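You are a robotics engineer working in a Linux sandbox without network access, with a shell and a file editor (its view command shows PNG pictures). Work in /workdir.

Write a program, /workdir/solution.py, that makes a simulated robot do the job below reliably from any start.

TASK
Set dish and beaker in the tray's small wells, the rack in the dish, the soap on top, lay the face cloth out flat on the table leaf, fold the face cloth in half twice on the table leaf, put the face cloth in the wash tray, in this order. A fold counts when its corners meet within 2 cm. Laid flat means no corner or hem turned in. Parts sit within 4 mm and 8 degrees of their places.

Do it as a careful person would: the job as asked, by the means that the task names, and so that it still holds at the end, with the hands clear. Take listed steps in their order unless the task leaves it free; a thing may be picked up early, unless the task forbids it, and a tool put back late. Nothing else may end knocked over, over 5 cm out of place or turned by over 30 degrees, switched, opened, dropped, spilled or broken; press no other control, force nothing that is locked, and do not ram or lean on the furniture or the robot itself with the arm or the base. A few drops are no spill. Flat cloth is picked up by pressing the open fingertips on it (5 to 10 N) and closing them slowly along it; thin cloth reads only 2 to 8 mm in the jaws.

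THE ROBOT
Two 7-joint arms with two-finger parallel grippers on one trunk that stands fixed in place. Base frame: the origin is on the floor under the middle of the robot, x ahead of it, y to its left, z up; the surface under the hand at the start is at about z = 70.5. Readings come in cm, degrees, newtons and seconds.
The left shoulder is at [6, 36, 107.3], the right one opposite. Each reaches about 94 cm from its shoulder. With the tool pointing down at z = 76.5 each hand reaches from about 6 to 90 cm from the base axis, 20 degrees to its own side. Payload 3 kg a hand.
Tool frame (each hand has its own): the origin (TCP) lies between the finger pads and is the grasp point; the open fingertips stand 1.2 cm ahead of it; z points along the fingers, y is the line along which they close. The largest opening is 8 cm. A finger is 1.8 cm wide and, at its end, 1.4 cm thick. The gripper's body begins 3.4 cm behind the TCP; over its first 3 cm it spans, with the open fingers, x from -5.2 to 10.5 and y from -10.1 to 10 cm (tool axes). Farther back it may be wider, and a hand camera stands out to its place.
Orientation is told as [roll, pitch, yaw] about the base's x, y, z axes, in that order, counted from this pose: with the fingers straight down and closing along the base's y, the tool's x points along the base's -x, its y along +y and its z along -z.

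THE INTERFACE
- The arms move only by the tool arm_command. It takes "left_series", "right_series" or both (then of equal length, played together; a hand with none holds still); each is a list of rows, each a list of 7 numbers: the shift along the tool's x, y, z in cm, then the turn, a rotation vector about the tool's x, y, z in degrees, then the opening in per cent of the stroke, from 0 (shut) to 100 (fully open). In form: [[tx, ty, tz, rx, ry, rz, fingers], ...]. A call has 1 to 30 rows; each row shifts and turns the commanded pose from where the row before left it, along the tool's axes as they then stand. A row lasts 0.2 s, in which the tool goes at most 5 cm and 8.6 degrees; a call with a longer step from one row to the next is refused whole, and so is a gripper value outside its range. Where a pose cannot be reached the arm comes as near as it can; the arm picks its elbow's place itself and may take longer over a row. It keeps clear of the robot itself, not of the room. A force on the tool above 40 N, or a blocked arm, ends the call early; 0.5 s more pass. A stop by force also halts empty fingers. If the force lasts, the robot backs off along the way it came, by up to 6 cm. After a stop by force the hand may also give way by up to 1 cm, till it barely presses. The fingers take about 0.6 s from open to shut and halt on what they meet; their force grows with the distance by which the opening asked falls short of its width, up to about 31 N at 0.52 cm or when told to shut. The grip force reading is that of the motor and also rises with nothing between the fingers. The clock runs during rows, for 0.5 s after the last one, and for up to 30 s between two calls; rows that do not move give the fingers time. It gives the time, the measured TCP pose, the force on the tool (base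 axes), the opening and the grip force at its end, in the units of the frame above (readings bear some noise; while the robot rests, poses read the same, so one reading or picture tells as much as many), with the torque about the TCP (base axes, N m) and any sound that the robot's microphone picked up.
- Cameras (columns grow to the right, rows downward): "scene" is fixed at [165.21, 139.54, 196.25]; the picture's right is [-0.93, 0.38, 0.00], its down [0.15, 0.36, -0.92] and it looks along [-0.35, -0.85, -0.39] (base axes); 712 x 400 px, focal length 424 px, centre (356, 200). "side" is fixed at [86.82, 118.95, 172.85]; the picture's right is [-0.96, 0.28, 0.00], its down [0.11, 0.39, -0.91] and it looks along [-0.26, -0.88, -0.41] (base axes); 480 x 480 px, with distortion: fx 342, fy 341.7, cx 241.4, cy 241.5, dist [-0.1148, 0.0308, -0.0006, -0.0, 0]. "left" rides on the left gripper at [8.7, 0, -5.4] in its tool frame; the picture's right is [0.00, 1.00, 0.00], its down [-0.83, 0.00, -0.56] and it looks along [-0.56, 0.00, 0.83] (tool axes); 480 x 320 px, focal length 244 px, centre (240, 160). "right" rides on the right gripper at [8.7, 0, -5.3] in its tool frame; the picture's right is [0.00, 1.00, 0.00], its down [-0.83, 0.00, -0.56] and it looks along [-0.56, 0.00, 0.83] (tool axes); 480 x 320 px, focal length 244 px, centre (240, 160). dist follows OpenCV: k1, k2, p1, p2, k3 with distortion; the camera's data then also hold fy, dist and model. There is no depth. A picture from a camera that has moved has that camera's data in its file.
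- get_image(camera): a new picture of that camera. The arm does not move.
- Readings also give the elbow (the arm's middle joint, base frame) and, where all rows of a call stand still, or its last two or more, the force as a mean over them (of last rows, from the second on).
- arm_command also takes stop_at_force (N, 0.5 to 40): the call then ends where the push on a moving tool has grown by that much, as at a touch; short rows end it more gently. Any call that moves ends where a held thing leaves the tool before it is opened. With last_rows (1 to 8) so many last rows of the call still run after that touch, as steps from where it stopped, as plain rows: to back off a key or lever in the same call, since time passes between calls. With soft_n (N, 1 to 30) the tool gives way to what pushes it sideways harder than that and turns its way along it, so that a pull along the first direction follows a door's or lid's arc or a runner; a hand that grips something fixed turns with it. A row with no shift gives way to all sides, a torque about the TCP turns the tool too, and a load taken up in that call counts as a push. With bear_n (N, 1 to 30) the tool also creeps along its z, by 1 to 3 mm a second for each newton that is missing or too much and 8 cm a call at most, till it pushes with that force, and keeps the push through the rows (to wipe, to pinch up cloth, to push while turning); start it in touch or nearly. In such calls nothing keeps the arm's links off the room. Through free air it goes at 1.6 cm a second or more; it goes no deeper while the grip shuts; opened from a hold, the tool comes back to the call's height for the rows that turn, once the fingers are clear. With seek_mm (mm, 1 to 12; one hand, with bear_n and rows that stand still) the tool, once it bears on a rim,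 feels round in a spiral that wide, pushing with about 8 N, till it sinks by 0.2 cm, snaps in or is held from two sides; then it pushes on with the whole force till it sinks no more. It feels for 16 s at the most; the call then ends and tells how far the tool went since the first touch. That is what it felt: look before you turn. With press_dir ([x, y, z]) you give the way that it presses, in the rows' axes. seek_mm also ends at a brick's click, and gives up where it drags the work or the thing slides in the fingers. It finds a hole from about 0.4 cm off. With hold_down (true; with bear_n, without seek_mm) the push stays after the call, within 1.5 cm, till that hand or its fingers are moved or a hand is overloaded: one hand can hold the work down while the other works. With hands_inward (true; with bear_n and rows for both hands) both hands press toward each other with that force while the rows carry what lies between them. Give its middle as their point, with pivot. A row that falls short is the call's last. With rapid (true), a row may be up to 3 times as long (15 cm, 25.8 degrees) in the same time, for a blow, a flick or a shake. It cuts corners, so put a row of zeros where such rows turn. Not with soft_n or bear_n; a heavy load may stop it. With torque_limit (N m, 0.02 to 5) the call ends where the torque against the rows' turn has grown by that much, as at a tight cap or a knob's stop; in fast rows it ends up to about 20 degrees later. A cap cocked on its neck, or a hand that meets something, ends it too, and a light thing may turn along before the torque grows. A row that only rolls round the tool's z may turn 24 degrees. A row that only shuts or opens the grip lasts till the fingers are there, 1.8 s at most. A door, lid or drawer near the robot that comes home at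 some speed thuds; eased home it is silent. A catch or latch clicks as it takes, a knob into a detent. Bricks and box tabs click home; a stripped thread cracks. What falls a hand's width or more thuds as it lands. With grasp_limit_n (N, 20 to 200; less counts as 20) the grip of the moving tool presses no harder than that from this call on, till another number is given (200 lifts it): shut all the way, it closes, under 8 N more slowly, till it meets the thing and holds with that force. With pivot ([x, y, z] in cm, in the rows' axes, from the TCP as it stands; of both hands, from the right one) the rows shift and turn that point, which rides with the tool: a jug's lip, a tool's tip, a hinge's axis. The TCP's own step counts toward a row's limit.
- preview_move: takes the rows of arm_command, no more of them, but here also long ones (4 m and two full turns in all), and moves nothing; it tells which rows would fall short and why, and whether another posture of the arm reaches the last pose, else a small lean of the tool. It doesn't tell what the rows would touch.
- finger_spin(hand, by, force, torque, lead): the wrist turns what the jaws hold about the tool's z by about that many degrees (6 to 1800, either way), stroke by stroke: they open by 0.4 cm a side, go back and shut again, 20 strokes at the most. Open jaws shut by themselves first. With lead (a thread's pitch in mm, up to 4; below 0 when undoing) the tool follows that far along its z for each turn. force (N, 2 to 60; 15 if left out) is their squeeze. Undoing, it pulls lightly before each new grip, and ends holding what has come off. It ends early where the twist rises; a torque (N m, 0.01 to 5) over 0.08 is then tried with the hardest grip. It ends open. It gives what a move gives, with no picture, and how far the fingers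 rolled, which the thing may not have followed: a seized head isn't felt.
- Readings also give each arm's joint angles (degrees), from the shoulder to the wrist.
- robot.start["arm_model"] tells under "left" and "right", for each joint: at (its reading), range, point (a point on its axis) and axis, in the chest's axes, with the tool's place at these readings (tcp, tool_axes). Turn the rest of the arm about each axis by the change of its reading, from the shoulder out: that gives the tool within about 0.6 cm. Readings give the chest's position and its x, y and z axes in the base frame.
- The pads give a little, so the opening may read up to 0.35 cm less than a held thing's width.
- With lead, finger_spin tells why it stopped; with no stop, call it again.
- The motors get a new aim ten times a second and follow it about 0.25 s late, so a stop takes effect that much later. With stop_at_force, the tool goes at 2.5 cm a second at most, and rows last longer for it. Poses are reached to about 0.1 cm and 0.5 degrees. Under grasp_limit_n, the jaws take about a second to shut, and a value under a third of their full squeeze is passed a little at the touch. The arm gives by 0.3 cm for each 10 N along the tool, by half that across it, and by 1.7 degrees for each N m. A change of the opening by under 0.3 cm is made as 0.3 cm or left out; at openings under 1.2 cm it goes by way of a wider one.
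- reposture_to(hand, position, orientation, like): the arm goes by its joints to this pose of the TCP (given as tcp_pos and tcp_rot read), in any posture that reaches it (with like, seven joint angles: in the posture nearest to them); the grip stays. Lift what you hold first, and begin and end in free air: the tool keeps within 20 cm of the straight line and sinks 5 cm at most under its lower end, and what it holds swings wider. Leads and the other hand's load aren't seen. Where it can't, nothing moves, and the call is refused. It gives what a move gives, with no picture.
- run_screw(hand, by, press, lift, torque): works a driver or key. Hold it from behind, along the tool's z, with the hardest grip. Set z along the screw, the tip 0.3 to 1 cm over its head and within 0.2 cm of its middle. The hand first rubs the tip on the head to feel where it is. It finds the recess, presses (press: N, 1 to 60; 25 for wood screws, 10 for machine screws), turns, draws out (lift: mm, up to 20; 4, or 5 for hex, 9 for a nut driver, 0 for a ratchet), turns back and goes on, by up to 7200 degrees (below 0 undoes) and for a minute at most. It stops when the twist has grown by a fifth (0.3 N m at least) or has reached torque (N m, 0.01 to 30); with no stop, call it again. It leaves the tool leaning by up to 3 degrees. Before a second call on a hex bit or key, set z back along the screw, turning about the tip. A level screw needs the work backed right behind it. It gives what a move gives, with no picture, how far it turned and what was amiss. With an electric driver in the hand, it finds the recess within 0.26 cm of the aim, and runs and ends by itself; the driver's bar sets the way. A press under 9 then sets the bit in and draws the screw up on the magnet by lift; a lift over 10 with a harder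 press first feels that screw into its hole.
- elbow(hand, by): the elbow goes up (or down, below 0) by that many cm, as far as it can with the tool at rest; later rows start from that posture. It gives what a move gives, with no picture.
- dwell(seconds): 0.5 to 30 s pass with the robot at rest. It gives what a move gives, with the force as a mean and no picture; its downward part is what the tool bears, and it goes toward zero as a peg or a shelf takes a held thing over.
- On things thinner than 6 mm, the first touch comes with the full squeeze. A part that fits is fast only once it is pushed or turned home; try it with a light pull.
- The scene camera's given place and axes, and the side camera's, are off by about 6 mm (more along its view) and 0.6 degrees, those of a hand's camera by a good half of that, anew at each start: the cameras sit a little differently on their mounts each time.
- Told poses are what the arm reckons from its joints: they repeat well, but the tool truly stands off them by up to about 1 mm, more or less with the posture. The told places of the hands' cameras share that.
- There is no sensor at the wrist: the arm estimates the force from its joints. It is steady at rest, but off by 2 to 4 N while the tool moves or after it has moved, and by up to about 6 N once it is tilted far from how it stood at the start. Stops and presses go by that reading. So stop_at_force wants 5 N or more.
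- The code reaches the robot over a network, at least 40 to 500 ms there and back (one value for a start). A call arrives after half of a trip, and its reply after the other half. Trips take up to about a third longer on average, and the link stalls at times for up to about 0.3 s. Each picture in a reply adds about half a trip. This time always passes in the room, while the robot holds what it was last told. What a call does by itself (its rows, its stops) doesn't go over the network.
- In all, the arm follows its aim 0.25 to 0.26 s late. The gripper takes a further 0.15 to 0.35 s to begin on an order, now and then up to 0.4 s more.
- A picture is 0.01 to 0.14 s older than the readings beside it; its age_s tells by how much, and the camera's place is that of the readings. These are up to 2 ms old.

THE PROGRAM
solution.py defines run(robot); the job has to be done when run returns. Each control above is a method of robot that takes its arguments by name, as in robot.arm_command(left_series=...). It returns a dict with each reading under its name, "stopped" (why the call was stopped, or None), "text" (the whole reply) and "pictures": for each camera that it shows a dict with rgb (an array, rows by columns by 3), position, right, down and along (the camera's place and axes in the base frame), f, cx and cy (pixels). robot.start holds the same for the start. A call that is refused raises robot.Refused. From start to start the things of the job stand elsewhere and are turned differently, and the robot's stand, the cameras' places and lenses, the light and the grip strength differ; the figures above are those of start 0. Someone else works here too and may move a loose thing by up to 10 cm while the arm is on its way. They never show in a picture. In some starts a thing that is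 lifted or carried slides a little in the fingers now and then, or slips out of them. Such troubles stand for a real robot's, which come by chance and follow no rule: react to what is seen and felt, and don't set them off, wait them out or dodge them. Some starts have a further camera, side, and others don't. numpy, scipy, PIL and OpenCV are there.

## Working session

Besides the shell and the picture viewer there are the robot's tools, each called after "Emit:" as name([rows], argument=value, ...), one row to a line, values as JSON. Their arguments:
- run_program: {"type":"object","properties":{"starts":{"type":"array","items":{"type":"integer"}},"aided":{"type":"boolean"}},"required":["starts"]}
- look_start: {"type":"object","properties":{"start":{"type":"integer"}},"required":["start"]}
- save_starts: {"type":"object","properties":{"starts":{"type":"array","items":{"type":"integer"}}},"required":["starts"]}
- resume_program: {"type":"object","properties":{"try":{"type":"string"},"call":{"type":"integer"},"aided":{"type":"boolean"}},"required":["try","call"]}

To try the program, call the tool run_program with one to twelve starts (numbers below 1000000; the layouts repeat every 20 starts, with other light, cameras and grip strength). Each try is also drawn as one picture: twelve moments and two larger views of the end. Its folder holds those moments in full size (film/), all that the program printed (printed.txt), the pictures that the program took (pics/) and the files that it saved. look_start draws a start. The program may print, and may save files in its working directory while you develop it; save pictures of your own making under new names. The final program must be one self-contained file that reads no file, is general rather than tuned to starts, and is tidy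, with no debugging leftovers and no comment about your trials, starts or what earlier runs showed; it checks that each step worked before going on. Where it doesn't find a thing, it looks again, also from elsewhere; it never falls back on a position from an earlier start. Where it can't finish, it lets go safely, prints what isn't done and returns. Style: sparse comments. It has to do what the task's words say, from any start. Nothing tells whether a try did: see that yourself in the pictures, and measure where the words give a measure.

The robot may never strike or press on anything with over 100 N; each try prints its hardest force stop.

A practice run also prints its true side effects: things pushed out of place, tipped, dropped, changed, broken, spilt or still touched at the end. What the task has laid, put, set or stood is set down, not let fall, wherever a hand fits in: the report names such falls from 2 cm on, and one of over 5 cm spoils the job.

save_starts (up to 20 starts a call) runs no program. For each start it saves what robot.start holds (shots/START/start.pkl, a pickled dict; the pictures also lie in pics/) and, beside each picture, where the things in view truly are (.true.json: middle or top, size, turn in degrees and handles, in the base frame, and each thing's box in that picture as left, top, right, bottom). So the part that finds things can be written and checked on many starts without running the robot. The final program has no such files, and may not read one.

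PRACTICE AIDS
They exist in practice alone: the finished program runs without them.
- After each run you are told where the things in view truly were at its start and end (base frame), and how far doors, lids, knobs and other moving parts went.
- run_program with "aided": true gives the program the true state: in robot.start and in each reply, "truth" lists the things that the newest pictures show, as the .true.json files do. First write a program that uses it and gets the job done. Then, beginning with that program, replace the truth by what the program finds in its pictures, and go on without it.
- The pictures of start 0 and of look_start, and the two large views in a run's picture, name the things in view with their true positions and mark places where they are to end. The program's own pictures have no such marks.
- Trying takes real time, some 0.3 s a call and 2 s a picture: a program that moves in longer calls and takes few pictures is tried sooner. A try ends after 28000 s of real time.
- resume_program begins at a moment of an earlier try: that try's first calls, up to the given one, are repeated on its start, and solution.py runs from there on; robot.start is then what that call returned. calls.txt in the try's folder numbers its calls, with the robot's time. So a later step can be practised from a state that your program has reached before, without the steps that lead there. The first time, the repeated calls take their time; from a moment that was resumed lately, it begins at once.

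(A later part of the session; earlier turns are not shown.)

Emit:
run_program(starts=[220,229,237,222,226,227,230,238,212,214,216,218], aided=true)

```text
start 220: the program ran to its end; ended at 381 s after 227 calls; force stops 0; side effects: none; picture: runs/059_start220/film.png
truly, at the start (base frame, cm): soap dish middle [74.4, 4.2, 71.7], turned -24.0 degrees; soap rack middle [69.2, -13.2, 71.3], turned 6.0 degrees; bar of soap middle [65.1, 5.9, 71.6], turned -90.0 degrees; beaker middle [71.6, 15.9, 74.5], turned -96.0 degrees; face cloth middle [51.2, 6.8, 72.8], its own corners [[47.7, 18.6, 70.8], [44.6, 8.2, 70.8], [53.2, -7.0, 70.8], [50.4, 17.5, 72.0]], 26% lying open; table leaf top [60.5, -14.5, 70.5], turned -90.0 degrees; wash tray top [55.5, 31.5, 71.1], turned -90.0 degrees; wash tray middle [59.5, 31.5, 71.5], turned -90.0 degrees; cotton wipe middle [89.0, -18.3, 70.7], its own corners [[84.9, -23.3, 70.6], [91.4, -24.0, 70.8], [93.0, -13.3, 70.6], [86.5, -12.6, 70.7]], 100% lying open; cotton wipe middle [92.6, -30.3, 72.6], its own corners [[93.1, -34.6, 72.4], [96.3, -28.8, 72.4], [96.4, -28.5, 72.6], [93.2, -34.3, 72.7]], 57% lying open; cotton wipe middle [92.2, -30.1, 72.1], its own corners [[91.7, -25.9, 72.1], [88.5, -31.7, 72.0], [88.4, -31.9, 72.2], [91.6, -26.1, 72.4]], 57% lying open; cotton wipe middle [92.5, -30.4, 71.5], its own corners [[93.1, -34.6, 71.4], [96.2, -28.8, 71.3], [96.3, -28.6, 71.6], [93.2, -34.4, 71.6]], 57% lying open; cotton wipe middle [92.2, -30.2, 71.0], its own corners [[91.7, -26.0, 70.9], [88.5, -31.8, 70.8], [88.4, -32.0, 71.1], [91.6, -26.2, 71.1]], 57% lying open; cotton wipe middle [91.9, -39.8, 73.1], its own corners [[91.9, -44.1, 72.9], [95.7, -38.7, 72.9], [95.9, -38.5, 73.2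], [92.1, -43.9, 73.2]], 57% lying open; cotton wipe middle [91.6, -39.6, 72.6], its own corners [[91.6, -35.4, 72.6], [87.7, -40.7, 72.4], [87.6, -41.0, 72.7], [91.5, -35.6, 72.9]], 58% lying open; small drawer middle [94.2, -31.2, 71.9], turned -119.0 degrees
truly, at the end (base frame, cm): soap dish middle [70.0, 35.5, 72.3], turned -89.0 degrees; soap rack middle [69.9, 35.5, 73.1], turned 91.0 degrees; bar of soap middle [65.1, 5.9, 71.6], turned -90.0 degrees; beaker middle [70.1, 25.8, 75.1], turned -85.0 degrees; face cloth middle [51.2, 6.8, 72.7], its own corners [[47.7, 18.6, 70.8], [44.6, 8.2, 70.8], [53.2, -7.0, 70.8], [50.1, 17.4, 71.7]], 26% lying open; table leaf top [60.5, -14.5, 70.5], turned -90.0 degrees; wash tray top [55.6, 31.5, 71.1], turned -90.0 degrees; wash tray middle [59.6, 31.5, 71.5], turned -90.0 degrees
find beaker [54.7 32.4 71.1] 14 0
find rack [70.  35.4 72.5] 88 0
find rack [70.  35.5 72.5] 90 0
find rack [69.9 35.4 72.5] 88 0
find rack [69.9 35.6 72.5] 88 0
find rack [70.  35.4 72.5] 88 0
find rack [69.9 35.6 72.5] 88 0
find rack [70.1 35.5 72.8] 91 13
find rack [70.  35.5 72.5] 90 0
find rack [70.  35.6 72.5] 91 0
Stopped: the rack could not be seated. Not done: seat the rack, seat the soap, lay the face cloth flat, fold it once, fold it again, put it in the tray.

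start 229: the program ran to its end; ended at 934 s after 468 calls; force stops 0; side effects: none; picture: runs/059_start229/film.png
truly, at the start (base frame, cm): soap dish middle [74.5, 3.1, 71.7], turned -87.0 degrees; soap rack middle [71.1, -10.2, 71.3], turned -92.0 degrees; bar of soap middle [64.7, -27.7, 71.6], turned 164.0 degrees; beaker middle [65.5, -0.6, 74.5], turned -108.0 degrees; face cloth middle [52.0, -9.5, 72.3], its own corners [[46.8, 2.7, 70.8], [44.0, -9.1, 70.9], [53.6, -23.3, 70.8], [56.1, 2.4, 70.9]], 36% lying open; table leaf top [60.5, -24.5, 70.5], turned -90.0 degrees; wash tray top [55.5, 21.5, 71.1], turned -90.0 degrees; wash tray middle [59.5, 21.5, 71.5], turned -90.0 degrees
truly, at the end (base frame, cm): soap dish middle [69.9, 25.6, 72.3], turned 90.0 degrees; soap rack middle [70.0, 25.6, 73.1], turned 90.0 degrees; bar of soap middle [70.0, 25.7, 75.0], turned 89.0 degrees; beaker middle [69.9, 15.8, 75.1], turned -114.0 degrees; face cloth middle [54.2, -12.8, 71.2], its own corners [[47.9, -28.0, 71.7], [46.9, -27.4, 71.0], [47.4, 2.2, 71.1], [47.0, 1.4, 72.1]], 51% lying open; table leaf top [60.5, -24.5, 70.5], turned -90.0 degrees; wash tray top [55.5, 21.5, 71.1], turned -90.0 degrees
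find dish [69.4  3.8 70.5] 0 0
find beaker [54.6 22.8 71.1] 1 0
Stopped: dev time cap. Not done: fold it again, put it in the tray.

start 237: the program ran to its end; ended at 881 s after 426 calls; force stops 0; side effects: none; picture: runs/059_start237/film.png
truly, at the start (base frame, cm): soap dish middle [63.6, 13.9, 71.7], turned -79.0 degrees; soap rack middle [55.4, -6.8, 71.3], turned -66.0 degrees; bar of soap middle [55.0, 10.8, 71.6], turned -87.0 degrees; beaker middle [53.4, 19.1, 74.5], turned -94.0 degrees; face cloth middle [39.9, 5.1, 72.4], its own corners [[37.0, 15.6, 70.8], [32.0, 6.1, 70.8], [43.0, -9.4, 70.8], [41.7, 15.4, 73.7]], 35% lying open; table leaf top [50.5, -9.5, 70.5], turned -90.0 degrees; wash tray top [45.5, 36.5, 71.1], turned -90.0 degrees; wash tray middle [49.5, 36.5, 71.5], turned -90.0 degrees; cotton wipe middle [79.0, -13.3, 70.7], its own corners [[74.9, -18.3, 70.6], [81.4, -19.0, 70.8], [83.0, -8.3, 70.6], [76.5, -7.6, 70.7]], 100% lying open; cotton wipe middle [82.6, -25.3, 72.6], its own corners [[83.1, -29.6, 72.4], [86.3, -23.8, 72.4], [86.4, -23.5, 72.6], [83.2, -29.3, 72.7]], 57% lying open; cotton wipe middle [82.2, -25.1, 72.1], its own corners [[81.7, -20.9, 72.1], [78.5, -26.7, 72.0], [78.4, -26.9, 72.2], [81.6, -21.1, 72.4]], 57% lying open; cotton wipe middle [82.5, -25.4, 71.5], its own corners [[83.1, -29.6, 71.4], [86.2, -23.8, 71.3], [86.3, -23.6, 71.6], [83.2, -29.4, 71.6]], 57% lying open; cotton wipe middle [82.2, -25.2, 71.0], its own corners [[81.7, -21.0, 70.9], [78.5, -26.8, 70.8], [78.4, -27.0, 71.1], [81.6, -21.2, 71.1]], 57% lying open; small drawer middle [84.2, -26.2, 71.9], turned -119.0 degrees; cotton wipe middle [87.4, -28.1, 73.2], its own corners [[88.0, -32.3, 73.4],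 [91.1, -26.5, 73.0], [91.2, -26.2, 73.3], [88.1, -32.1, 73.6]], 58% lying open; cotton wipe middle [81.9, -34.8, 73.1], its own corners [[81.9, -39.1, 72.9], [85.7, -33.7, 72.9], [85.9, -33.5, 73.2], [82.1, -38.9, 73.2]], 57% lying open
truly, at the end (base frame, cm): soap dish middle [59.9, 40.5, 72.3], turned -90.0 degrees; soap rack middle [60.0, 40.4, 73.1], turned -90.0 degrees; bar of soap middle [60.0, 40.6, 75.0], turned -90.0 degrees; beaker middle [59.9, 30.7, 75.1], turned -98.0 degrees; face cloth middle [50.8, 1.4, 70.8], its own corners [[65.7, -13.2, 71.4], [36.5, -13.8, 71.1], [35.9, 16.1, 71.0], [65.8, 15.7, 70.8]], 98% lying open; table leaf top [50.5, -9.5, 70.5], turned -90.0 degrees; wash tray top [45.5, 36.5, 71.1], turned -90.0 degrees; wash tray middle [49.5, 36.5, 71.5], turned -90.0 degrees
Stopped: dev time cap. Not done: lay the face cloth flat, fold it once, fold it again, put it in the tray.

start 222: the program ran to its end; ended at 421 s after 242 calls; force stops 0; side effects: none; picture: runs/059_start222/film.png
truly, at the start (base frame, cm): soap dish middle [59.2, 11.6, 71.7], turned -177.0 degrees; soap rack middle [65.2, -0.9, 71.3], turned 53.0 degrees; bar of soap middle [52.8, -4.4, 71.6], turned 167.0 degrees; beaker middle [55.5, 19.1, 74.5], turned -93.0 degrees; face cloth middle [42.6, 9.3, 72.4], its own corners [[39.5, 19.5, 70.8], [34.9, 9.6, 70.8], [44.5, -4.8, 70.8], [45.0, 20.6, 72.5]], 34% lying open; table leaf top [50.5, -9.5, 70.5], turned -90.0 degrees; wash tray top [45.5, 36.5, 71.1], turned -90.0 degrees; wash tray middle [49.5, 36.5, 71.5], turned -90.0 degrees; cotton wipe middle [79.0, -13.3, 70.7], its own corners [[74.9, -18.3, 70.6], [81.4, -18.9, 70.8], [83.1, -8.2, 70.6], [76.5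, -7.6, 70.7]], 100% lying open
truly, at the end (base frame, cm): soap dish middle [59.9, 40.5, 72.3], turned -90.0 degrees; soap rack middle [59.9, 40.5, 73.1], turned 90.0 degrees; bar of soap middle [59.9, 40.6, 75.0], turned 90.0 degrees; beaker middle [59.9, 30.8, 75.1], turned -83.0 degrees; face cloth middle [45.8, 36.8, 72.4], its own corners [[39.4, 29.9, 73.8], [38.8, 30.0, 71.5], [39.0, 29.3, 72.1], [38.9, 29.1, 72.7]], 25% lying open; table leaf top [50.5, -9.5, 70.5], turned -90.0 degrees; wash tray top [45.5, 36.5, 71.1], turned -90.0 degrees; wash tray middle [49.5, 36.5, 71.5], turned -90.0 degrees
find beaker [51.  34.7 71.1] 1 0
done 411.1 828

start 226: the program ran to its end; ended at 549 s after 290 calls; force stops 0; side effects: none; picture: runs/059_start226/film.png
truly, at the start (base frame, cm): soap dish middle [73.8, 13.3, 71.7], turned 90.0 degrees; soap rack middle [63.4, -8.8, 71.3], turned 149.0 degrees; bar of soap middle [65.9, 11.4, 71.6], turned -69.0 degrees; beaker middle [60.2, 21.6, 74.5], turned -88.0 degrees; face cloth middle [52.6, 9.3, 72.4], its own corners [[49.5, 19.5, 70.8], [44.9, 9.6, 70.8], [54.5, -4.8, 70.8], [55.0, 20.6, 72.5]], 34% lying open; table leaf top [60.5, -9.5, 70.5], turned -90.0 degrees; wash tray top [55.5, 36.5, 71.1], turned -90.0 degrees; wash tray middle [59.5, 36.5, 71.5], turned -90.0 degrees; cotton wipe middle [89.0, -13.3, 70.7], its own corners [[84.9, -18.3, 70.6], [91.4, -18.9, 70.8], [93.1, -8.2, 70.6], [86.5, -7.6, 70.7]], 100% lying open; cotton wipe middle [92.6, -25.3, 72.6], its own corners [[93.1, -29.5, 72.4], [96.3, -23.8, 72.4], [96.4, -23.5, 72.6], [93.2, -29.3, 72.7]], 57% lying open; cotton wipe middle [92.2, -25.1, 72.1], its own corners [[91.7, -20.9, 72.1],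 [88.5, -26.6, 72.0], [88.5, -26.9, 72.2], [91.6, -21.1, 72.4]], 57% lying open; cotton wipe middle [92.5, -25.4, 71.5], its own corners [[93.1, -29.6, 71.4], [96.3, -23.8, 71.3], [96.3, -23.6, 71.6], [93.2, -29.4, 71.6]], 57% lying open; cotton wipe middle [92.2, -25.2, 71.0], its own corners [[91.7, -21.0, 70.9], [88.5, -26.8, 70.8], [88.4, -27.0, 71.1], [91.6, -21.2, 71.1]], 57% lying open; cotton wipe middle [91.9, -34.8, 73.1], its own corners [[91.9, -39.0, 72.9], [95.7, -33.7, 72.9], [95.9, -33.5, 73.2], [92.1, -38.8, 73.2]], 57% lying open; cotton wipe middle [91.6, -34.6, 72.6], its own corners [[91.6, -30.4, 72.6], [87.8, -35.7, 72.4], [87.6, -36.0, 72.7], [91.5, -30.6, 72.9]], 58% lying open; cotton wipe middle [87.0, -42.5, 73.1], its own corners [[86.8, -46.7, 72.9], [90.9, -41.5, 72.9], [91.0, -41.3, 73.4], [87.0, -46.5, 73.2]], 58% lying open
truly, at the end (base frame, cm): soap dish middle [76.0, 40.1, 72.3], turned 96.0 degrees; soap rack middle [76.0, 40.1, 73.1], turned 96.0 degrees; bar of soap middle [76.0, 40.1, 75.0], turned 97.0 degrees; beaker middle [77.1, 30.3, 75.1], turned 22.0 degrees; face cloth middle [62.7, 35.0, 72.4], its own corners [[56.9, 27.6, 73.8], [56.6, 27.3, 71.5], [56.7, 26.8, 72.2], [56.7, 26.5, 72.8]], 25% lying open; table leaf top [60.5, -9.5, 70.5], turned -90.0 degrees; wash tray top [62.2, 34.6, 71.1], turned -84.0 degrees; wash tray middle [66.2, 35.0, 71.5], turned -84.0 degrees
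find_tray seat-follow_tray [66.13 35.09 70.5 ]
find beaker [ 52.  -19.5  70.5] -4 0
find soap [67.2  1.4 70.4] 139 16
find soap [68.3  7.3 70.5] 172 0
done 536.3 1040

start 227: the program ran to its end; ended at 812 s after 446 calls; force stops 0; side effects: none; picture: runs/059_start227/film.png
truly, at the start (base frame, cm): soap dish middle [74.1, 12.9, 71.7], turned -83.0 degrees; soap rack middle [68.9, -9.9, 71.3], turned 80.0 degrees; bar of soap middle [66.0, 1.8, 71.6], turned -69.0 degrees; beaker middle [64.3, 11.8, 74.5], turned -82.0 degrees; face cloth middle [52.6, 4.3, 72.4], its own corners [[49.5, 14.5, 70.8], [44.9, 4.6, 70.8], [54.5, -9.8, 70.8], [55.0, 15.6, 72.5]], 34% lying open; table leaf top [60.5, -14.5, 70.5], turned -90.0 degrees; wash tray top [55.5, 31.5, 71.1], turned -90.0 degrees; wash tray middle [59.5, 31.5, 71.5], turned -90.0 degrees; cotton wipe middle [89.0, -18.3, 70.7], its own corners [[84.9, -23.3, 70.6], [91.4, -24.0, 70.8], [93.0, -13.3, 70.6], [86.5, -12.6, 70.7]], 100% lying open; cotton wipe middle [92.6, -30.3, 72.6], its own corners [[93.1, -34.6, 72.4], [96.3, -28.8, 72.4], [96.4, -28.5, 72.6], [93.2, -34.3, 72.7]], 57% lying open; cotton wipe middle [92.2, -30.1, 72.1], its own corners [[91.7, -25.9, 72.1], [88.5, -31.7, 72.0], [88.4, -31.9, 72.2], [91.6, -26.1, 72.4]], 57% lying open; cotton wipe middle [92.5, -30.4, 71.5], its own corners [[93.1, -34.6, 71.4], [96.2, -28.8, 71.3], [96.3, -28.6, 71.6], [93.2, -34.4, 71.6]], 57% lying open; cotton wipe middle [92.2, -30.2, 71.0], its own corners [[91.7, -26.0, 70.9], [88.5, -31.8, 70.8], [88.4, -32.0, 71.1], [91.6, -26.2, 71.1]], 57% lying open; cotton wipe middle [91.9, -39.8, 73.1], its own corners [[91.9, -44.1, 72.9], [95.7, -38.7, 72.9], [95.9,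 -38.5, 73.2], [92.1, -43.9, 73.2]], 57% lying open; cotton wipe middle [87.0, -47.5, 73.1], its own corners [[86.8, -51.7, 72.9], [90.9, -46.5, 72.9], [91.0, -46.3, 73.4], [87.0, -51.5, 73.2]], 58% lying open; cotton wipe middle [91.6, -39.6, 72.6], its own corners [[91.6, -35.4, 72.6], [87.7, -40.7, 72.4], [87.6, -41.0, 72.7], [91.5, -35.6, 72.9]], 58% lying open
truly, at the end (base frame, cm): soap dish middle [69.9, 35.5, 72.3], turned -90.0 degrees; soap rack middle [70.0, 35.6, 73.1], turned -90.0 degrees; bar of soap middle [70.1, 35.6, 75.0], turned -90.0 degrees; beaker middle [70.0, 25.7, 75.1], turned -89.0 degrees; face cloth middle [53.5, -3.6, 71.1], its own corners [[46.5, -18.1, 71.1], [46.7, 11.8, 70.9], [45.7, 10.5, 71.4], [47.0, -18.9, 71.8]], 52% lying open; table leaf top [60.5, -14.5, 70.5], turned -90.0 degrees; wash tray top [55.5, 31.5, 71.1], turned -90.0 degrees; wash tray middle [59.5, 31.5, 71.5], turned -90.0 degrees
Stopped: dev time cap. Not done: fold it once, fold it again, put it in the tray.

start 230: the program ran to its end; ended at 420 s after 250 calls; force stops 0; side effects: none; picture: runs/059_start230/film.png
truly, at the start (base frame, cm): soap dish middle [59.3, 7.7, 71.7], turned -97.0 degrees; soap rack middle [50.9, 6.6, 71.3], turned -71.0 degrees; bar of soap middle [50.3, -4.7, 71.6], turned -112.0 degrees; beaker middle [48.8, -14.1, 74.5], turned 90.0 degrees; face cloth middle [36.6, 1.0, 72.6], its own corners [[31.8, 13.5, 70.8], [29.0, 1.4, 71.0], [37.9, -11.0, 70.8], [36.8, 12.7, 72.7]], 32% lying open; table leaf top [45.5, -19.5, 70.5], turned -90.0 degrees; wash tray top [40.5, 26.5, 71.1], turned -90.0 degrees; wash tray middle [44.5, 26.5, 71.5], turned -90.0 degrees; cotton wipe middle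 [74.0, -23.3, 70.7], its own corners [[69.9, -28.3, 70.6], [76.4, -29.0, 70.8], [78.0, -18.3, 70.6], [71.5, -17.6, 70.7]], 100% lying open; cotton wipe middle [77.6, -35.3, 72.6], its own corners [[78.0, -39.6, 72.4], [81.3, -33.8, 72.4], [81.4, -33.5, 72.6], [78.2, -39.3, 72.7]], 57% lying open; cotton wipe middle [77.2, -35.1, 72.1], its own corners [[76.7, -30.9, 72.1], [73.5, -36.7, 72.0], [73.4, -36.9, 72.2], [76.6, -31.1, 72.4]], 57% lying open
truly, at the end (base frame, cm): soap dish middle [54.8, 30.5, 72.3], turned -90.0 degrees; soap rack middle [54.9, 30.5, 73.1], turned -90.0 degrees; bar of soap middle [54.8, 30.6, 75.0], turned -90.0 degrees; beaker middle [54.9, 20.8, 75.1], turned 81.0 degrees; face cloth middle [40.4, 26.9, 72.4], its own corners [[34.1, 19.2, 72.4], [33.7, 20.2, 73.6], [32.6, 20.1, 71.4], [33.4, 19.6, 72.0]], 26% lying open; table leaf top [45.5, -19.5, 70.5], turned -90.0 degrees; wash tray top [40.5, 26.5, 71.1], turned -90.0 degrees; wash tray middle [44.5, 26.5, 71.5], turned -90.0 degrees; cotton wipe middle [72.0, -52.5, 73.1], its own corners [[71.8, -56.7, 72.9], [75.9, -51.5, 72.9], [76.0, -51.3, 73.4], [72.0, -56.5, 73.2]], 58% lying open; cotton wipe middle [71.7, -52.3, 72.6], its own corners [[71.8, -48.1, 72.5], [67.7, -53.2, 72.5], [67.6, -53.5, 72.8], [71.7, -48.3, 72.8]], 58% lying open; cotton wipe middle [72.0, -52.5, 72.0], its own corners [[71.8, -56.8, 71.8], [75.9, -51.6, 71.8], [76.0, -51.4, 72.1], [72.0, -56.5, 72.1]], 58% lying open; cotton wipe middle [71.6, -52.4, 71.5], its own corners [[71.7, -48.2, 71.4], [67.7, -53.4, 71.3], [67.5, -53.6, 71.6], [71.5, -48.4, 71.7]], 58% lying open; cotton wipe middle [71.9, -52.6, 71.0], its own corners [[71.8, -56.8, 70.8], [75.8, -51.6, 70.8], [76.0, -51.4, 71.1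], [71.9, -56.6, 71.1]], 58% lying open; small drawer middle [73.4, -53.7, 71.9], turned -128.0 degrees
find rack [59.8  5.7 70.5] 87 0
done 409.9 845

start 238: the program ran to its end; ended at 415 s after 222 calls; force stops 0; side effects: none; picture: runs/059_start238/film.png
truly, at the start (base frame, cm): soap dish middle [71.0, 5.3, 71.7], turned 93.0 degrees; soap rack middle [66.1, -4.7, 71.3], turned -9.0 degrees; bar of soap middle [56.3, -18.1, 71.6], turned 59.0 degrees; beaker middle [60.2, 8.7, 74.5], turned -89.0 degrees; face cloth middle [46.1, 2.7, 72.4], its own corners [[40.5, 15.1, 70.8], [38.2, 3.2, 70.8], [48.8, -11.7, 70.8], [51.8, 14.0, 73.4]], 38% lying open; table leaf top [55.5, -19.5, 70.5], turned -90.0 degrees; wash tray top [50.5, 26.5, 71.1], turned -90.0 degrees; wash tray middle [54.5, 26.5, 71.5], turned -90.0 degrees; cotton wipe middle [84.0, -23.3, 70.7], its own corners [[79.9, -28.3, 70.6], [86.4, -29.0, 70.8], [88.0, -18.3, 70.6], [81.5, -17.6, 70.7]], 100% lying open; cotton wipe middle [87.6, -35.3, 72.6], its own corners [[88.0, -39.6, 72.4], [91.3, -33.8, 72.4], [91.4, -33.5, 72.6], [88.2, -39.3, 72.7]], 57% lying open; cotton wipe middle [87.2, -35.1, 72.1], its own corners [[86.7, -30.9, 72.1], [83.5, -36.7, 72.0], [83.4, -36.9, 72.2], [86.6, -31.1, 72.4]], 57% lying open; cotton wipe middle [87.5, -35.4, 71.5], its own corners [[88.1, -39.6, 71.4], [91.2, -33.8, 71.3], [91.3, -33.6, 71.6], [88.2, -39.4, 71.6]], 57% lying open
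truly, at the end (base frame, cm): soap dish middle [64.9, 30.6, 72.3], turned 90.0 degrees; soap rack middle [65.0, 30.5, 73.1], turned -90.0 degrees; bar of soap middle [64.9, 30.6, 75.0], turned 90.0 degrees; beaker middle [65.0, 20.8, 75.1], turned -97.0 degrees; face cloth middle [50.3, 26.8, 72.4], its own corners [[43.7, 20.5, 73.8], [43.0, 19.8, 71.6], [43.0, 19.6, 72.2], [43.1, 19.7, 72.8]], 25% lying open; table leaf top [55.5, -19.5, 70.5], turned -90.0 degrees; wash tray top [50.5, 26.5, 71.1], turned -90.0 degrees; wash tray middle [54.5, 26.5, 71.5], turned -90.0 degrees
done 404.2 800

start 212: the program ran to its end; ended at 516 s after 272 calls; force stops 0; side effects: none; picture: runs/059_start212/film.png
truly, at the start (base frame, cm): soap dish middle [69.7, 15.2, 71.7], turned 97.0 degrees; soap rack middle [54.2, -9.8, 71.3], turned 21.0 degrees; bar of soap middle [59.2, 11.3, 71.6], turned -90.0 degrees; beaker middle [58.2, 20.2, 74.5], turned -99.0 degrees; face cloth middle [47.0, 12.6, 72.5], its own corners [[42.6, 24.5, 70.8], [39.2, 12.7, 71.0], [49.7, -1.9, 70.8], [47.7, 22.9, 71.1]], 34% lying open; table leaf top [55.5, -9.5, 70.5], turned -90.0 degrees; wash tray top [50.5, 36.5, 71.1], turned -90.0 degrees; wash tray middle [54.5, 36.5, 71.5], turned -90.0 degrees; cotton wipe middle [84.0, -13.3, 70.7], its own corners [[79.9, -18.3, 70.6], [86.4, -18.9, 70.8], [88.1, -8.2, 70.6], [81.5, -7.6, 70.7]], 100% lying open
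truly, at the end (base frame, cm): soap dish middle [64.8, 40.5, 72.3], turned 90.0 degrees; soap rack middle [64.8, 40.4, 73.1], turned 90.0 degrees; bar of soap middle [64.8, 40.6, 75.0], turned -90.0 degrees; beaker middle [64.8, 30.7, 75.1], turned -91.0 degrees; face cloth middle [50.7, 36.8, 72.4], its own corners [[44.6, 28.9, 72.5], [44.1, 29.9, 73.6], [43.5, 29.3, 71.4], [44.4, 29.2, 72.0]], 26% lying open; table leaf top [55.5, -9.5, 70.5], turned -90.0 degrees; wash tray top [50.5, 36.5, 71.1], turned -90.0 degrees; wash tray middle [54.5, 36.5, 71.5], turned -90.0 degrees
done 505.5 1093

start 214: the program ran to its end; ended at 642 s after 345 calls; force stops 0; side effects: none; picture: runs/059_start214/film.png
truly, at the start (base frame, cm): soap dish middle [59.4, 19.8, 71.7], turned -93.0 degrees; soap rack middle [61.3, 4.8, 71.3], turned -71.0 degrees; bar of soap middle [52.0, 3.2, 71.6], turned -102.0 degrees; beaker middle [49.9, 18.7, 74.5], turned -73.0 degrees; face cloth middle [35.4, 5.5, 72.5], its own corners [[30.0, 17.6, 70.8], [27.6, 6.6, 70.9], [41.9, -8.5, 70.8], [34.7, 14.8, 73.7]], 35% lying open; table leaf top [45.5, -9.5, 70.5], turned -90.0 degrees; wash tray top [40.5, 36.5, 71.1], turned -90.0 degrees; wash tray middle [44.5, 36.5, 71.5], turned -90.0 degrees; cotton wipe middle [74.0, -13.3, 70.7], its own corners [[69.9, -18.3, 70.6], [76.4, -18.9, 70.8], [78.1, -8.2, 70.6], [71.5, -7.6, 70.7]], 100% lying open
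truly, at the end (base frame, cm): soap dish middle [54.9, 40.5, 72.3], turned -91.0 degrees; soap rack middle [55.0, 40.4, 73.1], turned -91.0 degrees; bar of soap middle [54.9, 40.5, 75.0], turned -90.0 degrees; beaker middle [54.9, 30.7, 75.1], turned -80.0 degrees; face cloth middle [40.1, 36.7, 72.4], its own corners [[32.9, 30.8, 73.6], [32.5, 29.9, 71.6], [32.5, 29.9, 72.2], [32.8, 29.6, 72.8]], 25% lying open; table leaf top [45.5, -9.5, 70.5], turned -90.0 degrees; wash tray top [40.5, 36.5, 71.1], turned -90.0 degrees; wash tray middle [44.5, 36.5, 71.5], turned -90.0 degrees; cotton wipe middle [72.0, -42.5, 73.1], its own corners [[71.8, -46.7, 72.9], [75.9, -41.5, 72.9], [76.0, -41.3, 73.4], [72.0, -46.5, 73.2]], 58% lying open; cotton wipe middle [71.7, -42.3, 72.6], its own corners [[71.8, -38.0, 72.5], [67.8, -43.2, 72.5], [67.6, -43.5, 72.8], [71.7, -38.3, 72.8]], 58% lying open; cotton wipe middle [72.0, -42.5, 72.0], its own corners [[71.9, -46.7, 71.8], [75.9, -41.5, 71.8], [76.0, -41.3, 72.1], [72.0, -46.5, 72.1]], 58% lying open; cotton wipe middle [71.6, -42.4, 71.5], its own corners [[71.7, -38.2, 71.4], [67.7, -43.3, 71.3], [67.5, -43.6, 71.6], [71.6, -38.4, 71.7]], 58% lying open; cotton wipe middle [71.9, -42.6, 71.0], its own corners [[71.8, -46.8, 70.8], [75.8, -41.6, 70.8], [76.0, -41.4, 71.1], [72.0, -46.6, 71.1]], 58% lying open
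truly, parts that move: grey unit top drawer slides from 0 (shut) to 100 (open) mm: 0.1 at the start, 0.1 to 0.1 on the way, 0.1 at the end
done 631.5 1566

start 216: the program ran to its end; ended at 807 s after 428 calls; force stops 0; side effects: none; picture: runs/059_start216/film.png
truly, at the start (base frame, cm): soap dish middle [63.8, 8.6, 71.7], turned -84.0 degrees; soap rack middle [58.2, -10.7, 71.3], turned 25.0 degrees; bar of soap middle [55.5, 0.0, 71.6], turned -90.0 degrees; beaker middle [55.6, 10.5, 74.5], turned -99.0 degrees; face cloth middle [40.7, 2.2, 72.4], its own corners [[35.5, 14.7, 70.8], [32.6, 2.7, 71.0], [46.1, -7.8, 70.8], [38.6, 13.4, 73.6]], 37% lying open; table leaf top [50.5, -19.5, 70.5], turned -90.0 degrees; wash tray top [45.5, 26.5, 71.1], turned -90.0 degrees; wash tray middle [49.5, 26.5, 71.5], turned -90.0 degrees; cotton wipe middle [79.0, -23.3, 70.7], its own corners [[74.9, -28.3, 70.6], [81.4, -29.0, 70.8], [83.0, -18.3, 70.6], [76.5, -17.6, 70.7]], 100% lying open; cotton wipe middle [82.6, -35.3, 72.6], its own corners [[83.0, -39.6, 72.4], [86.3, -33.8, 72.4], [86.4, -33.5, 72.6], [83.2, -39.3, 72.7]], 57% lying open; cotton wipe middle [82.2, -35.1, 72.1], its own corners [[81.7, -30.9, 72.1], [78.5, -36.7, 72.0], [78.4, -36.9, 72.2], [81.6, -31.1, 72.4]], 57% lying open; cotton wipe middle [82.5, -35.4, 71.5], its own corners [[83.1, -39.6, 71.4], [86.2, -33.8, 71.3], [86.3, -33.6, 71.6], [83.2, -39.4, 71.6]], 57% lying open; cotton wipe middle [82.2, -35.2, 71.0], its own corners [[81.7, -31.0, 70.9], [78.5, -36.8, 70.8], [78.4, -37.0, 71.1], [81.6, -31.2, 71.1]], 57% lying open; cotton wipe middle [81.9, -44.8, 73.1], its own corners [[81.9, -49.1, 72.9], [85.7, -43.7, 72.9], [85.9, -43.5, 73.2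], [82.1, -48.9, 73.2]], 57% lying open; cotton wipe middle [81.6, -44.6, 72.6], its own corners [[81.6, -40.4, 72.6], [77.7, -45.7, 72.4], [77.6, -46.0, 72.7], [81.5, -40.6, 72.9]], 58% lying open; small drawer middle [84.2, -36.2, 71.9], turned -119.0 degrees
truly, at the end (base frame, cm): soap dish middle [59.6, 30.9, 72.3], turned -90.0 degrees; soap rack middle [59.6, 30.9, 73.1], turned 90.0 degrees; bar of soap middle [59.6, 30.9, 75.0], turned -90.0 degrees; beaker middle [59.7, 21.2, 75.1], turned -102.0 degrees; face cloth middle [49.6, -8.0, 70.9], its own corners [[64.0, -22.4, 71.2], [35.0, -22.6, 71.3], [34.7, 6.5, 71.2], [64.5, 5.3, 70.8]], 95% lying open; table leaf top [50.5, -19.5, 70.5], turned -90.0 degrees; wash tray top [45.2, 26.8, 71.1], turned -90.0 degrees; wash tray middle [49.2, 26.9, 71.5], turned -90.0 degrees
Stopped: dev time cap. Not done: lay the face cloth flat, fold it once, fold it again, put it in the tray.

start 218: the program ran to its end; ended at 383 s after 221 calls; force stops 0; side effects: none; picture: runs/059_start218/film.png
truly, at the start (base frame, cm): soap dish middle [71.0, 5.3, 71.7], turned 93.0 degrees; soap rack middle [66.1, -4.7, 71.3], turned -9.0 degrees; bar of soap middle [56.3, -18.1, 71.6], turned 59.0 degrees; beaker middle [60.2, 8.7, 74.5], turned -89.0 degrees; face cloth middle [46.1, 2.7, 72.4], its own corners [[40.5, 15.1, 70.8], [38.2, 3.2, 70.8], [48.8, -11.7, 70.8], [51.8, 14.0, 73.4]], 38% lying open; table leaf top [55.5, -19.5, 70.5], turned -90.0 degrees; wash tray top [50.5, 26.5, 71.1], turned -90.0 degrees; wash tray middle [54.5, 26.5, 71.5], turned -90.0 degrees; cotton wipe middle [84.0, -23.3, 70.7], its own corners [[79.9, -28.3, 70.6], [86.4, -29.0, 70.8], [88.0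, -18.3, 70.6], [81.5, -17.6, 70.7]], 100% lying open; cotton wipe middle [87.6, -35.3, 72.6], its own corners [[88.0, -39.6, 72.4], [91.3, -33.8, 72.4], [91.4, -33.5, 72.6], [88.2, -39.3, 72.7]], 57% lying open; cotton wipe middle [87.2, -35.1, 72.1], its own corners [[86.7, -30.9, 72.1], [83.5, -36.7, 72.0], [83.4, -36.9, 72.2], [86.6, -31.1, 72.4]], 57% lying open; cotton wipe middle [87.5, -35.4, 71.5], its own corners [[88.1, -39.6, 71.4], [91.2, -33.8, 71.3], [91.3, -33.6, 71.6], [88.2, -39.4, 71.6]], 57% lying open; cotton wipe middle [87.2, -35.2, 71.0], its own corners [[86.7, -31.0, 70.9], [83.5, -36.8, 70.8], [83.4, -37.0, 71.1], [86.6, -31.2, 71.1]], 57% lying open; cotton wipe middle [86.9, -44.8, 73.1], its own corners [[86.9, -49.1, 72.9], [90.7, -43.7, 72.9], [90.9, -43.5, 73.2], [87.1, -48.9, 73.2]], 57% lying open; small drawer middle [89.2, -36.2, 71.9], turned -119.0 degrees; cotton wipe middle [86.6, -44.6, 72.6], its own corners [[86.6, -40.4, 72.6], [82.7, -45.7, 72.4], [82.6, -46.0, 72.7], [86.5, -40.6, 72.9]], 58% lying open
truly, at the end (base frame, cm): soap dish middle [64.9, 30.7, 72.3], turned 90.0 degrees; soap rack middle [64.9, 30.7, 73.1], turned -90.0 degrees; bar of soap middle [64.9, 30.8, 75.0], turned 90.0 degrees; beaker middle [64.9, 20.8, 75.1], turned -94.0 degrees; face cloth middle [50.9, 27.0, 72.4], its own corners [[44.1, 20.5, 73.8], [44.6, 19.2, 71.5], [44.2, 19.5, 72.2], [44.3, 19.4, 72.8]], 25% lying open; table leaf top [55.5, -19.5, 70.5], turned -90.0 degrees; wash tray top [50.5, 26.6, 71.1], turned -90.0 degrees; wash tray middle [54.5, 26.6, 71.5], turned -90.0 degrees
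done 372.9 759
```

```bash
cd /workdir; for d in runs/059_*; do echo $d $(grep -h '^#V' $d/log.txt | cut -c4- | tr '\n' ';') $(grep -h '^## take_side' $d/log.txt | tail -n +5 | cut -d' ' -f3,4 | tr '\n' ';'); done; grep -h '^#V' runs/059_*/log.txt | python3 -c "
import sys,collections
d=collections.defaultdict(list)
for l in sys.stdin:
    _,n,v,g=l.split(); d[v].append(float(g))
for v in d: print(v,sorted(d[v]))"; python3 ov2.py 059
```

```text
runs/059_start212 0 tilt4 0.7;1 in2.9 0.9;2 tilt4in2.3 0.85;3 std 0.75; True 0.88;True 1.7;
runs/059_start214 0 in2.9 0.47;1 tilt4in2.3 0.88;2 std 0.91;3 10N 1.04; True 1.04;True 1.72;
runs/059_start216 0 in2.9 0.78;1 tilt4in2.3 0.78;2 std 0.8;3 10N 0.89; True 0.87;
runs/059_start218 0 in2.9 0.78;1 tilt4in2.3 0.92;2 std 0.88;3 10N 0.97; True 1.01;True 1.72;
runs/059_start220
runs/059_start222 0 tilt4in2.3 0.75;1 std 0.77;2 10N 0.9;3 tilt4 0.78; True 0.88;True 1.49;
runs/059_start226 0 in2.9 0.62;1 tilt4in2.3 0.9;2 std 1.01;3 10N 0.9; True 1.01;True 1.68;
runs/059_start227 0 std 0.81;1 10N 0.81;2 tilt4 0.81;3 in2.9 0.78; False 4.2;True 0.81;
runs/059_start229 0 10N 0.74;1 tilt4 0.85;2 in2.9 0.81;3 tilt4in2.3 0.79; False 4.23;True 0.86;False 4.21;
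runs/059_start230 0 in2.9 0.81;1 tilt4in2.3 1.01;2 std 0.92;3 10N 0.97; True 0.95;True 1.69;
runs/059_start237 0 std 0.81;1 10N 0.92;2 tilt4 0.9;3 in2.9 1.01; True 0.86;
runs/059_start238 0 in2.9 0.6;1 tilt4in2.3 0.85;2 std 0.82;3 10N 0.75; True 0.85;True 1.62;
tilt4 [0.7, 0.78, 0.81, 0.85, 0.9]
in2.9 [0.47, 0.6, 0.62, 0.78, 0.78, 0.78, 0.81, 0.81, 0.9, 1.01]
tilt4in2.3 [0.75, 0.78, 0.79, 0.85, 0.85, 0.88, 0.9, 0.92, 1.01]
std [0.75, 0.77, 0.8, 0.81, 0.81, 0.82, 0.88, 0.91, 0.92, 1.01]
10N [0.74, 0.75, 0.81, 0.89, 0.9, 0.9, 0.92, 0.97, 0.97, 1.04]
059_222 D1.0>0.9 in[0.0,-0.8] out[0.6,0.0] R[0.2,-0.8] dq1[-0.2,-0.2] dq2[0.0,-0.1] bot[0.0,0.0] s[15.5,14.5,14.8,15.1] a227 m0.6 r0.0 2
059_226 D1.1>1.1 in[-0.1,-0.6] out[0.4,0.4] R[0.1,-0.6] dq1[-0.1,-0.2] dq2[0.0,0.0] bot[0.0,0.0] s[15.5,14.5,14.8,15.1] a227 m0.5 r0.0 2
059_238 D1.1>1.1 in[0.0,-0.4] out[0.6,0.3] R[0.1,-0.7] dq1[-0.1,0.0] dq2[0.2,-0.1] bot[0.0,-0.1] s[15.1,14.5,14.8,14.9] a224 m0.4 r0.0 2
059_214 D1.3>1.2 in[0.7,-0.7] out[0.6,0.5] R[0.3,-0.8] dq1[0.2,-0.2] dq2[0.2,0.0] bot[-0.1,0.0] s[15.6,14.4,14.9,14.7] a226 m0.4 r2.3 2
059_218 D1.4>1.4 in[0.2,-0.3] out[0.0,1.1] R[0.1,-0.3] dq1[-0.2,0.5] dq2[0.1,0.5] bot[-0.1,0.4] s[15.3,14.6,14.6,15.0] a226 m0.5 r0.1 2
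059_212 D1.4>1.2 in[1.1,-0.9] out[0.5,0.3] R[1.0,-0.7] dq1[0.3,-0.5] dq2[0.2,-0.2] bot[0.0,-0.1] s[16.1,14.6,14.7,15.1] a232 m0.8 r2.1 2
059_229 D1.5>0.0 in[0.0,-1.4] out[0.0,0.1] R[0.1,-0.5] dq1[-0.3,-1.4] dq2[0.1,-0.5] bot[-0.1,0.0] s[16.4,14.8,14.6,15.1] a234 m0.5 r2.7 N
059_229 D1.5>0.0 in[0.0,-1.4] out[0.0,0.1] R[0.1,-0.5] dq1[-0.3,-1.4] dq2[0.2,-0.5] bot[-0.1,0.0] s[16.4,14.9,14.6,15.1] a234 m0.6 r2.6 N
059_229 D1.5>0.0 in[0.0,-1.4] out[0.0,0.1] R[0.1,-0.5] dq1[-0.3,-1.5] dq2[0.1,-0.5] bot[-0.1,0.0] s[16.5,14.8,14.6,15.3] a236 m0.6 r2.4 N
059_229 D1.5>0.0 in[0.0,-1.4] out[0.0,0.1] R[0.1,-0.5] dq1[-0.4,-1.4] dq2[0.2,-0.4] bot[-0.1,0.0] s[16.3,15.0,14.4,15.4] a236 m0.7 r3.3 N
059_237 D1.7>0.0 in[0.2,-0.6] out[0.0,1.0] R[0.5,-0.6] dq1[-0.4,-0.3] dq2[0.0,0.1] bot[0.0,0.0] s[15.7,14.7,14.8,15.0] a231 m0.5 r2.6 N
059_237 D1.7>0.0 in[0.2,-0.6] out[0.0,1.0] R[0.5,-0.6] dq1[-0.5,-0.3] dq2[-0.1,0.0] bot[0.0,0.0] s[15.7,14.7,14.9,15.1] a232 m0.6 r2.7 N
059_237 D1.7>0.0 in[0.2,-0.6] out[0.0,1.0] R[0.5,-0.6] dq1[-0.5,-0.4] dq2[-0.1,0.1] bot[0.0,0.0] s[15.8,14.7,14.8,15.1] a232 m0.6 r2.6 N
059_237 D1.7>0.0 in[0.2,-0.6] out[0.0,1.0] R[0.5,-0.6] dq1[-0.6,-0.2] dq2[0.0,0.1] bot[0.0,0.0] s[15.5,14.9,14.6,15.2] a231 m0.5 r3.2 N
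059_230 D1.9>1.7 in[1.5,-1.1] out[1.2,-0.2] R[0.8,-0.8] dq1[0.4,-0.5] dq2[1.3,0.1] bot[0.0,0.0] s[15.8,15.6,15.0,14.8] a236 m0.9 r0.4 2
059_216 D2.1>0.0 in[0.2,-2.1] out[0.4,-0.3] R[0.3,-0.3] dq1[-0.2,-2.0] dq2[0.0,-1.2] bot[0.0,0.0] s[16.6,14.6,15.0,15.0] a238 m0.7 r2.9 N
059_216 D2.1>0.0 in[0.2,-2.1] out[0.4,-0.3] R[0.3,-0.3] dq1[0.0,-1.9] dq2[-0.1,-1.3] bot[0.0,0.0] s[16.6,14.3,15.3,14.9] a237 m0.7 r2.9 N
059_216 D2.1>0.0 in[0.2,-2.1] out[0.4,-0.3] R[0.3,-0.3] dq1[0.0,-1.9] dq2[-0.1,-1.4] bot[0.0,0.0] s[16.6,14.3,15.4,14.9] a237 m0.7 r2.5 N
059_216 D2.1>0.0 in[0.2,-2.1] out[0.4,-0.3] R[0.3,-0.3] dq1[0.0,-2.0] dq2[-0.1,-1.4] bot[0.0,0.0] s[16.7,14.3,15.4,15.0] a237 m0.7 r2.4 N
059_227 D6.7>0.0 in[3.0,-6.0] out[2.1,-4.7] R[0.1,-0.7] dq1[1.4,-5.3] dq2[1.2,-3.2] bot[0.0,0.0] s[17.7,14.3,16.0,14.9] a247 m1.6 r0.0 N
059_227 D6.7>0.0 in[3.0,-6.0] out[2.1,-4.7] R[0.1,-0.7] dq1[1.4,-5.3] dq2[1.2,-3.2] bot[0.0,0.0] s[17.8,14.3,16.0,14.9] a247 m1.6 r0.1 N
```

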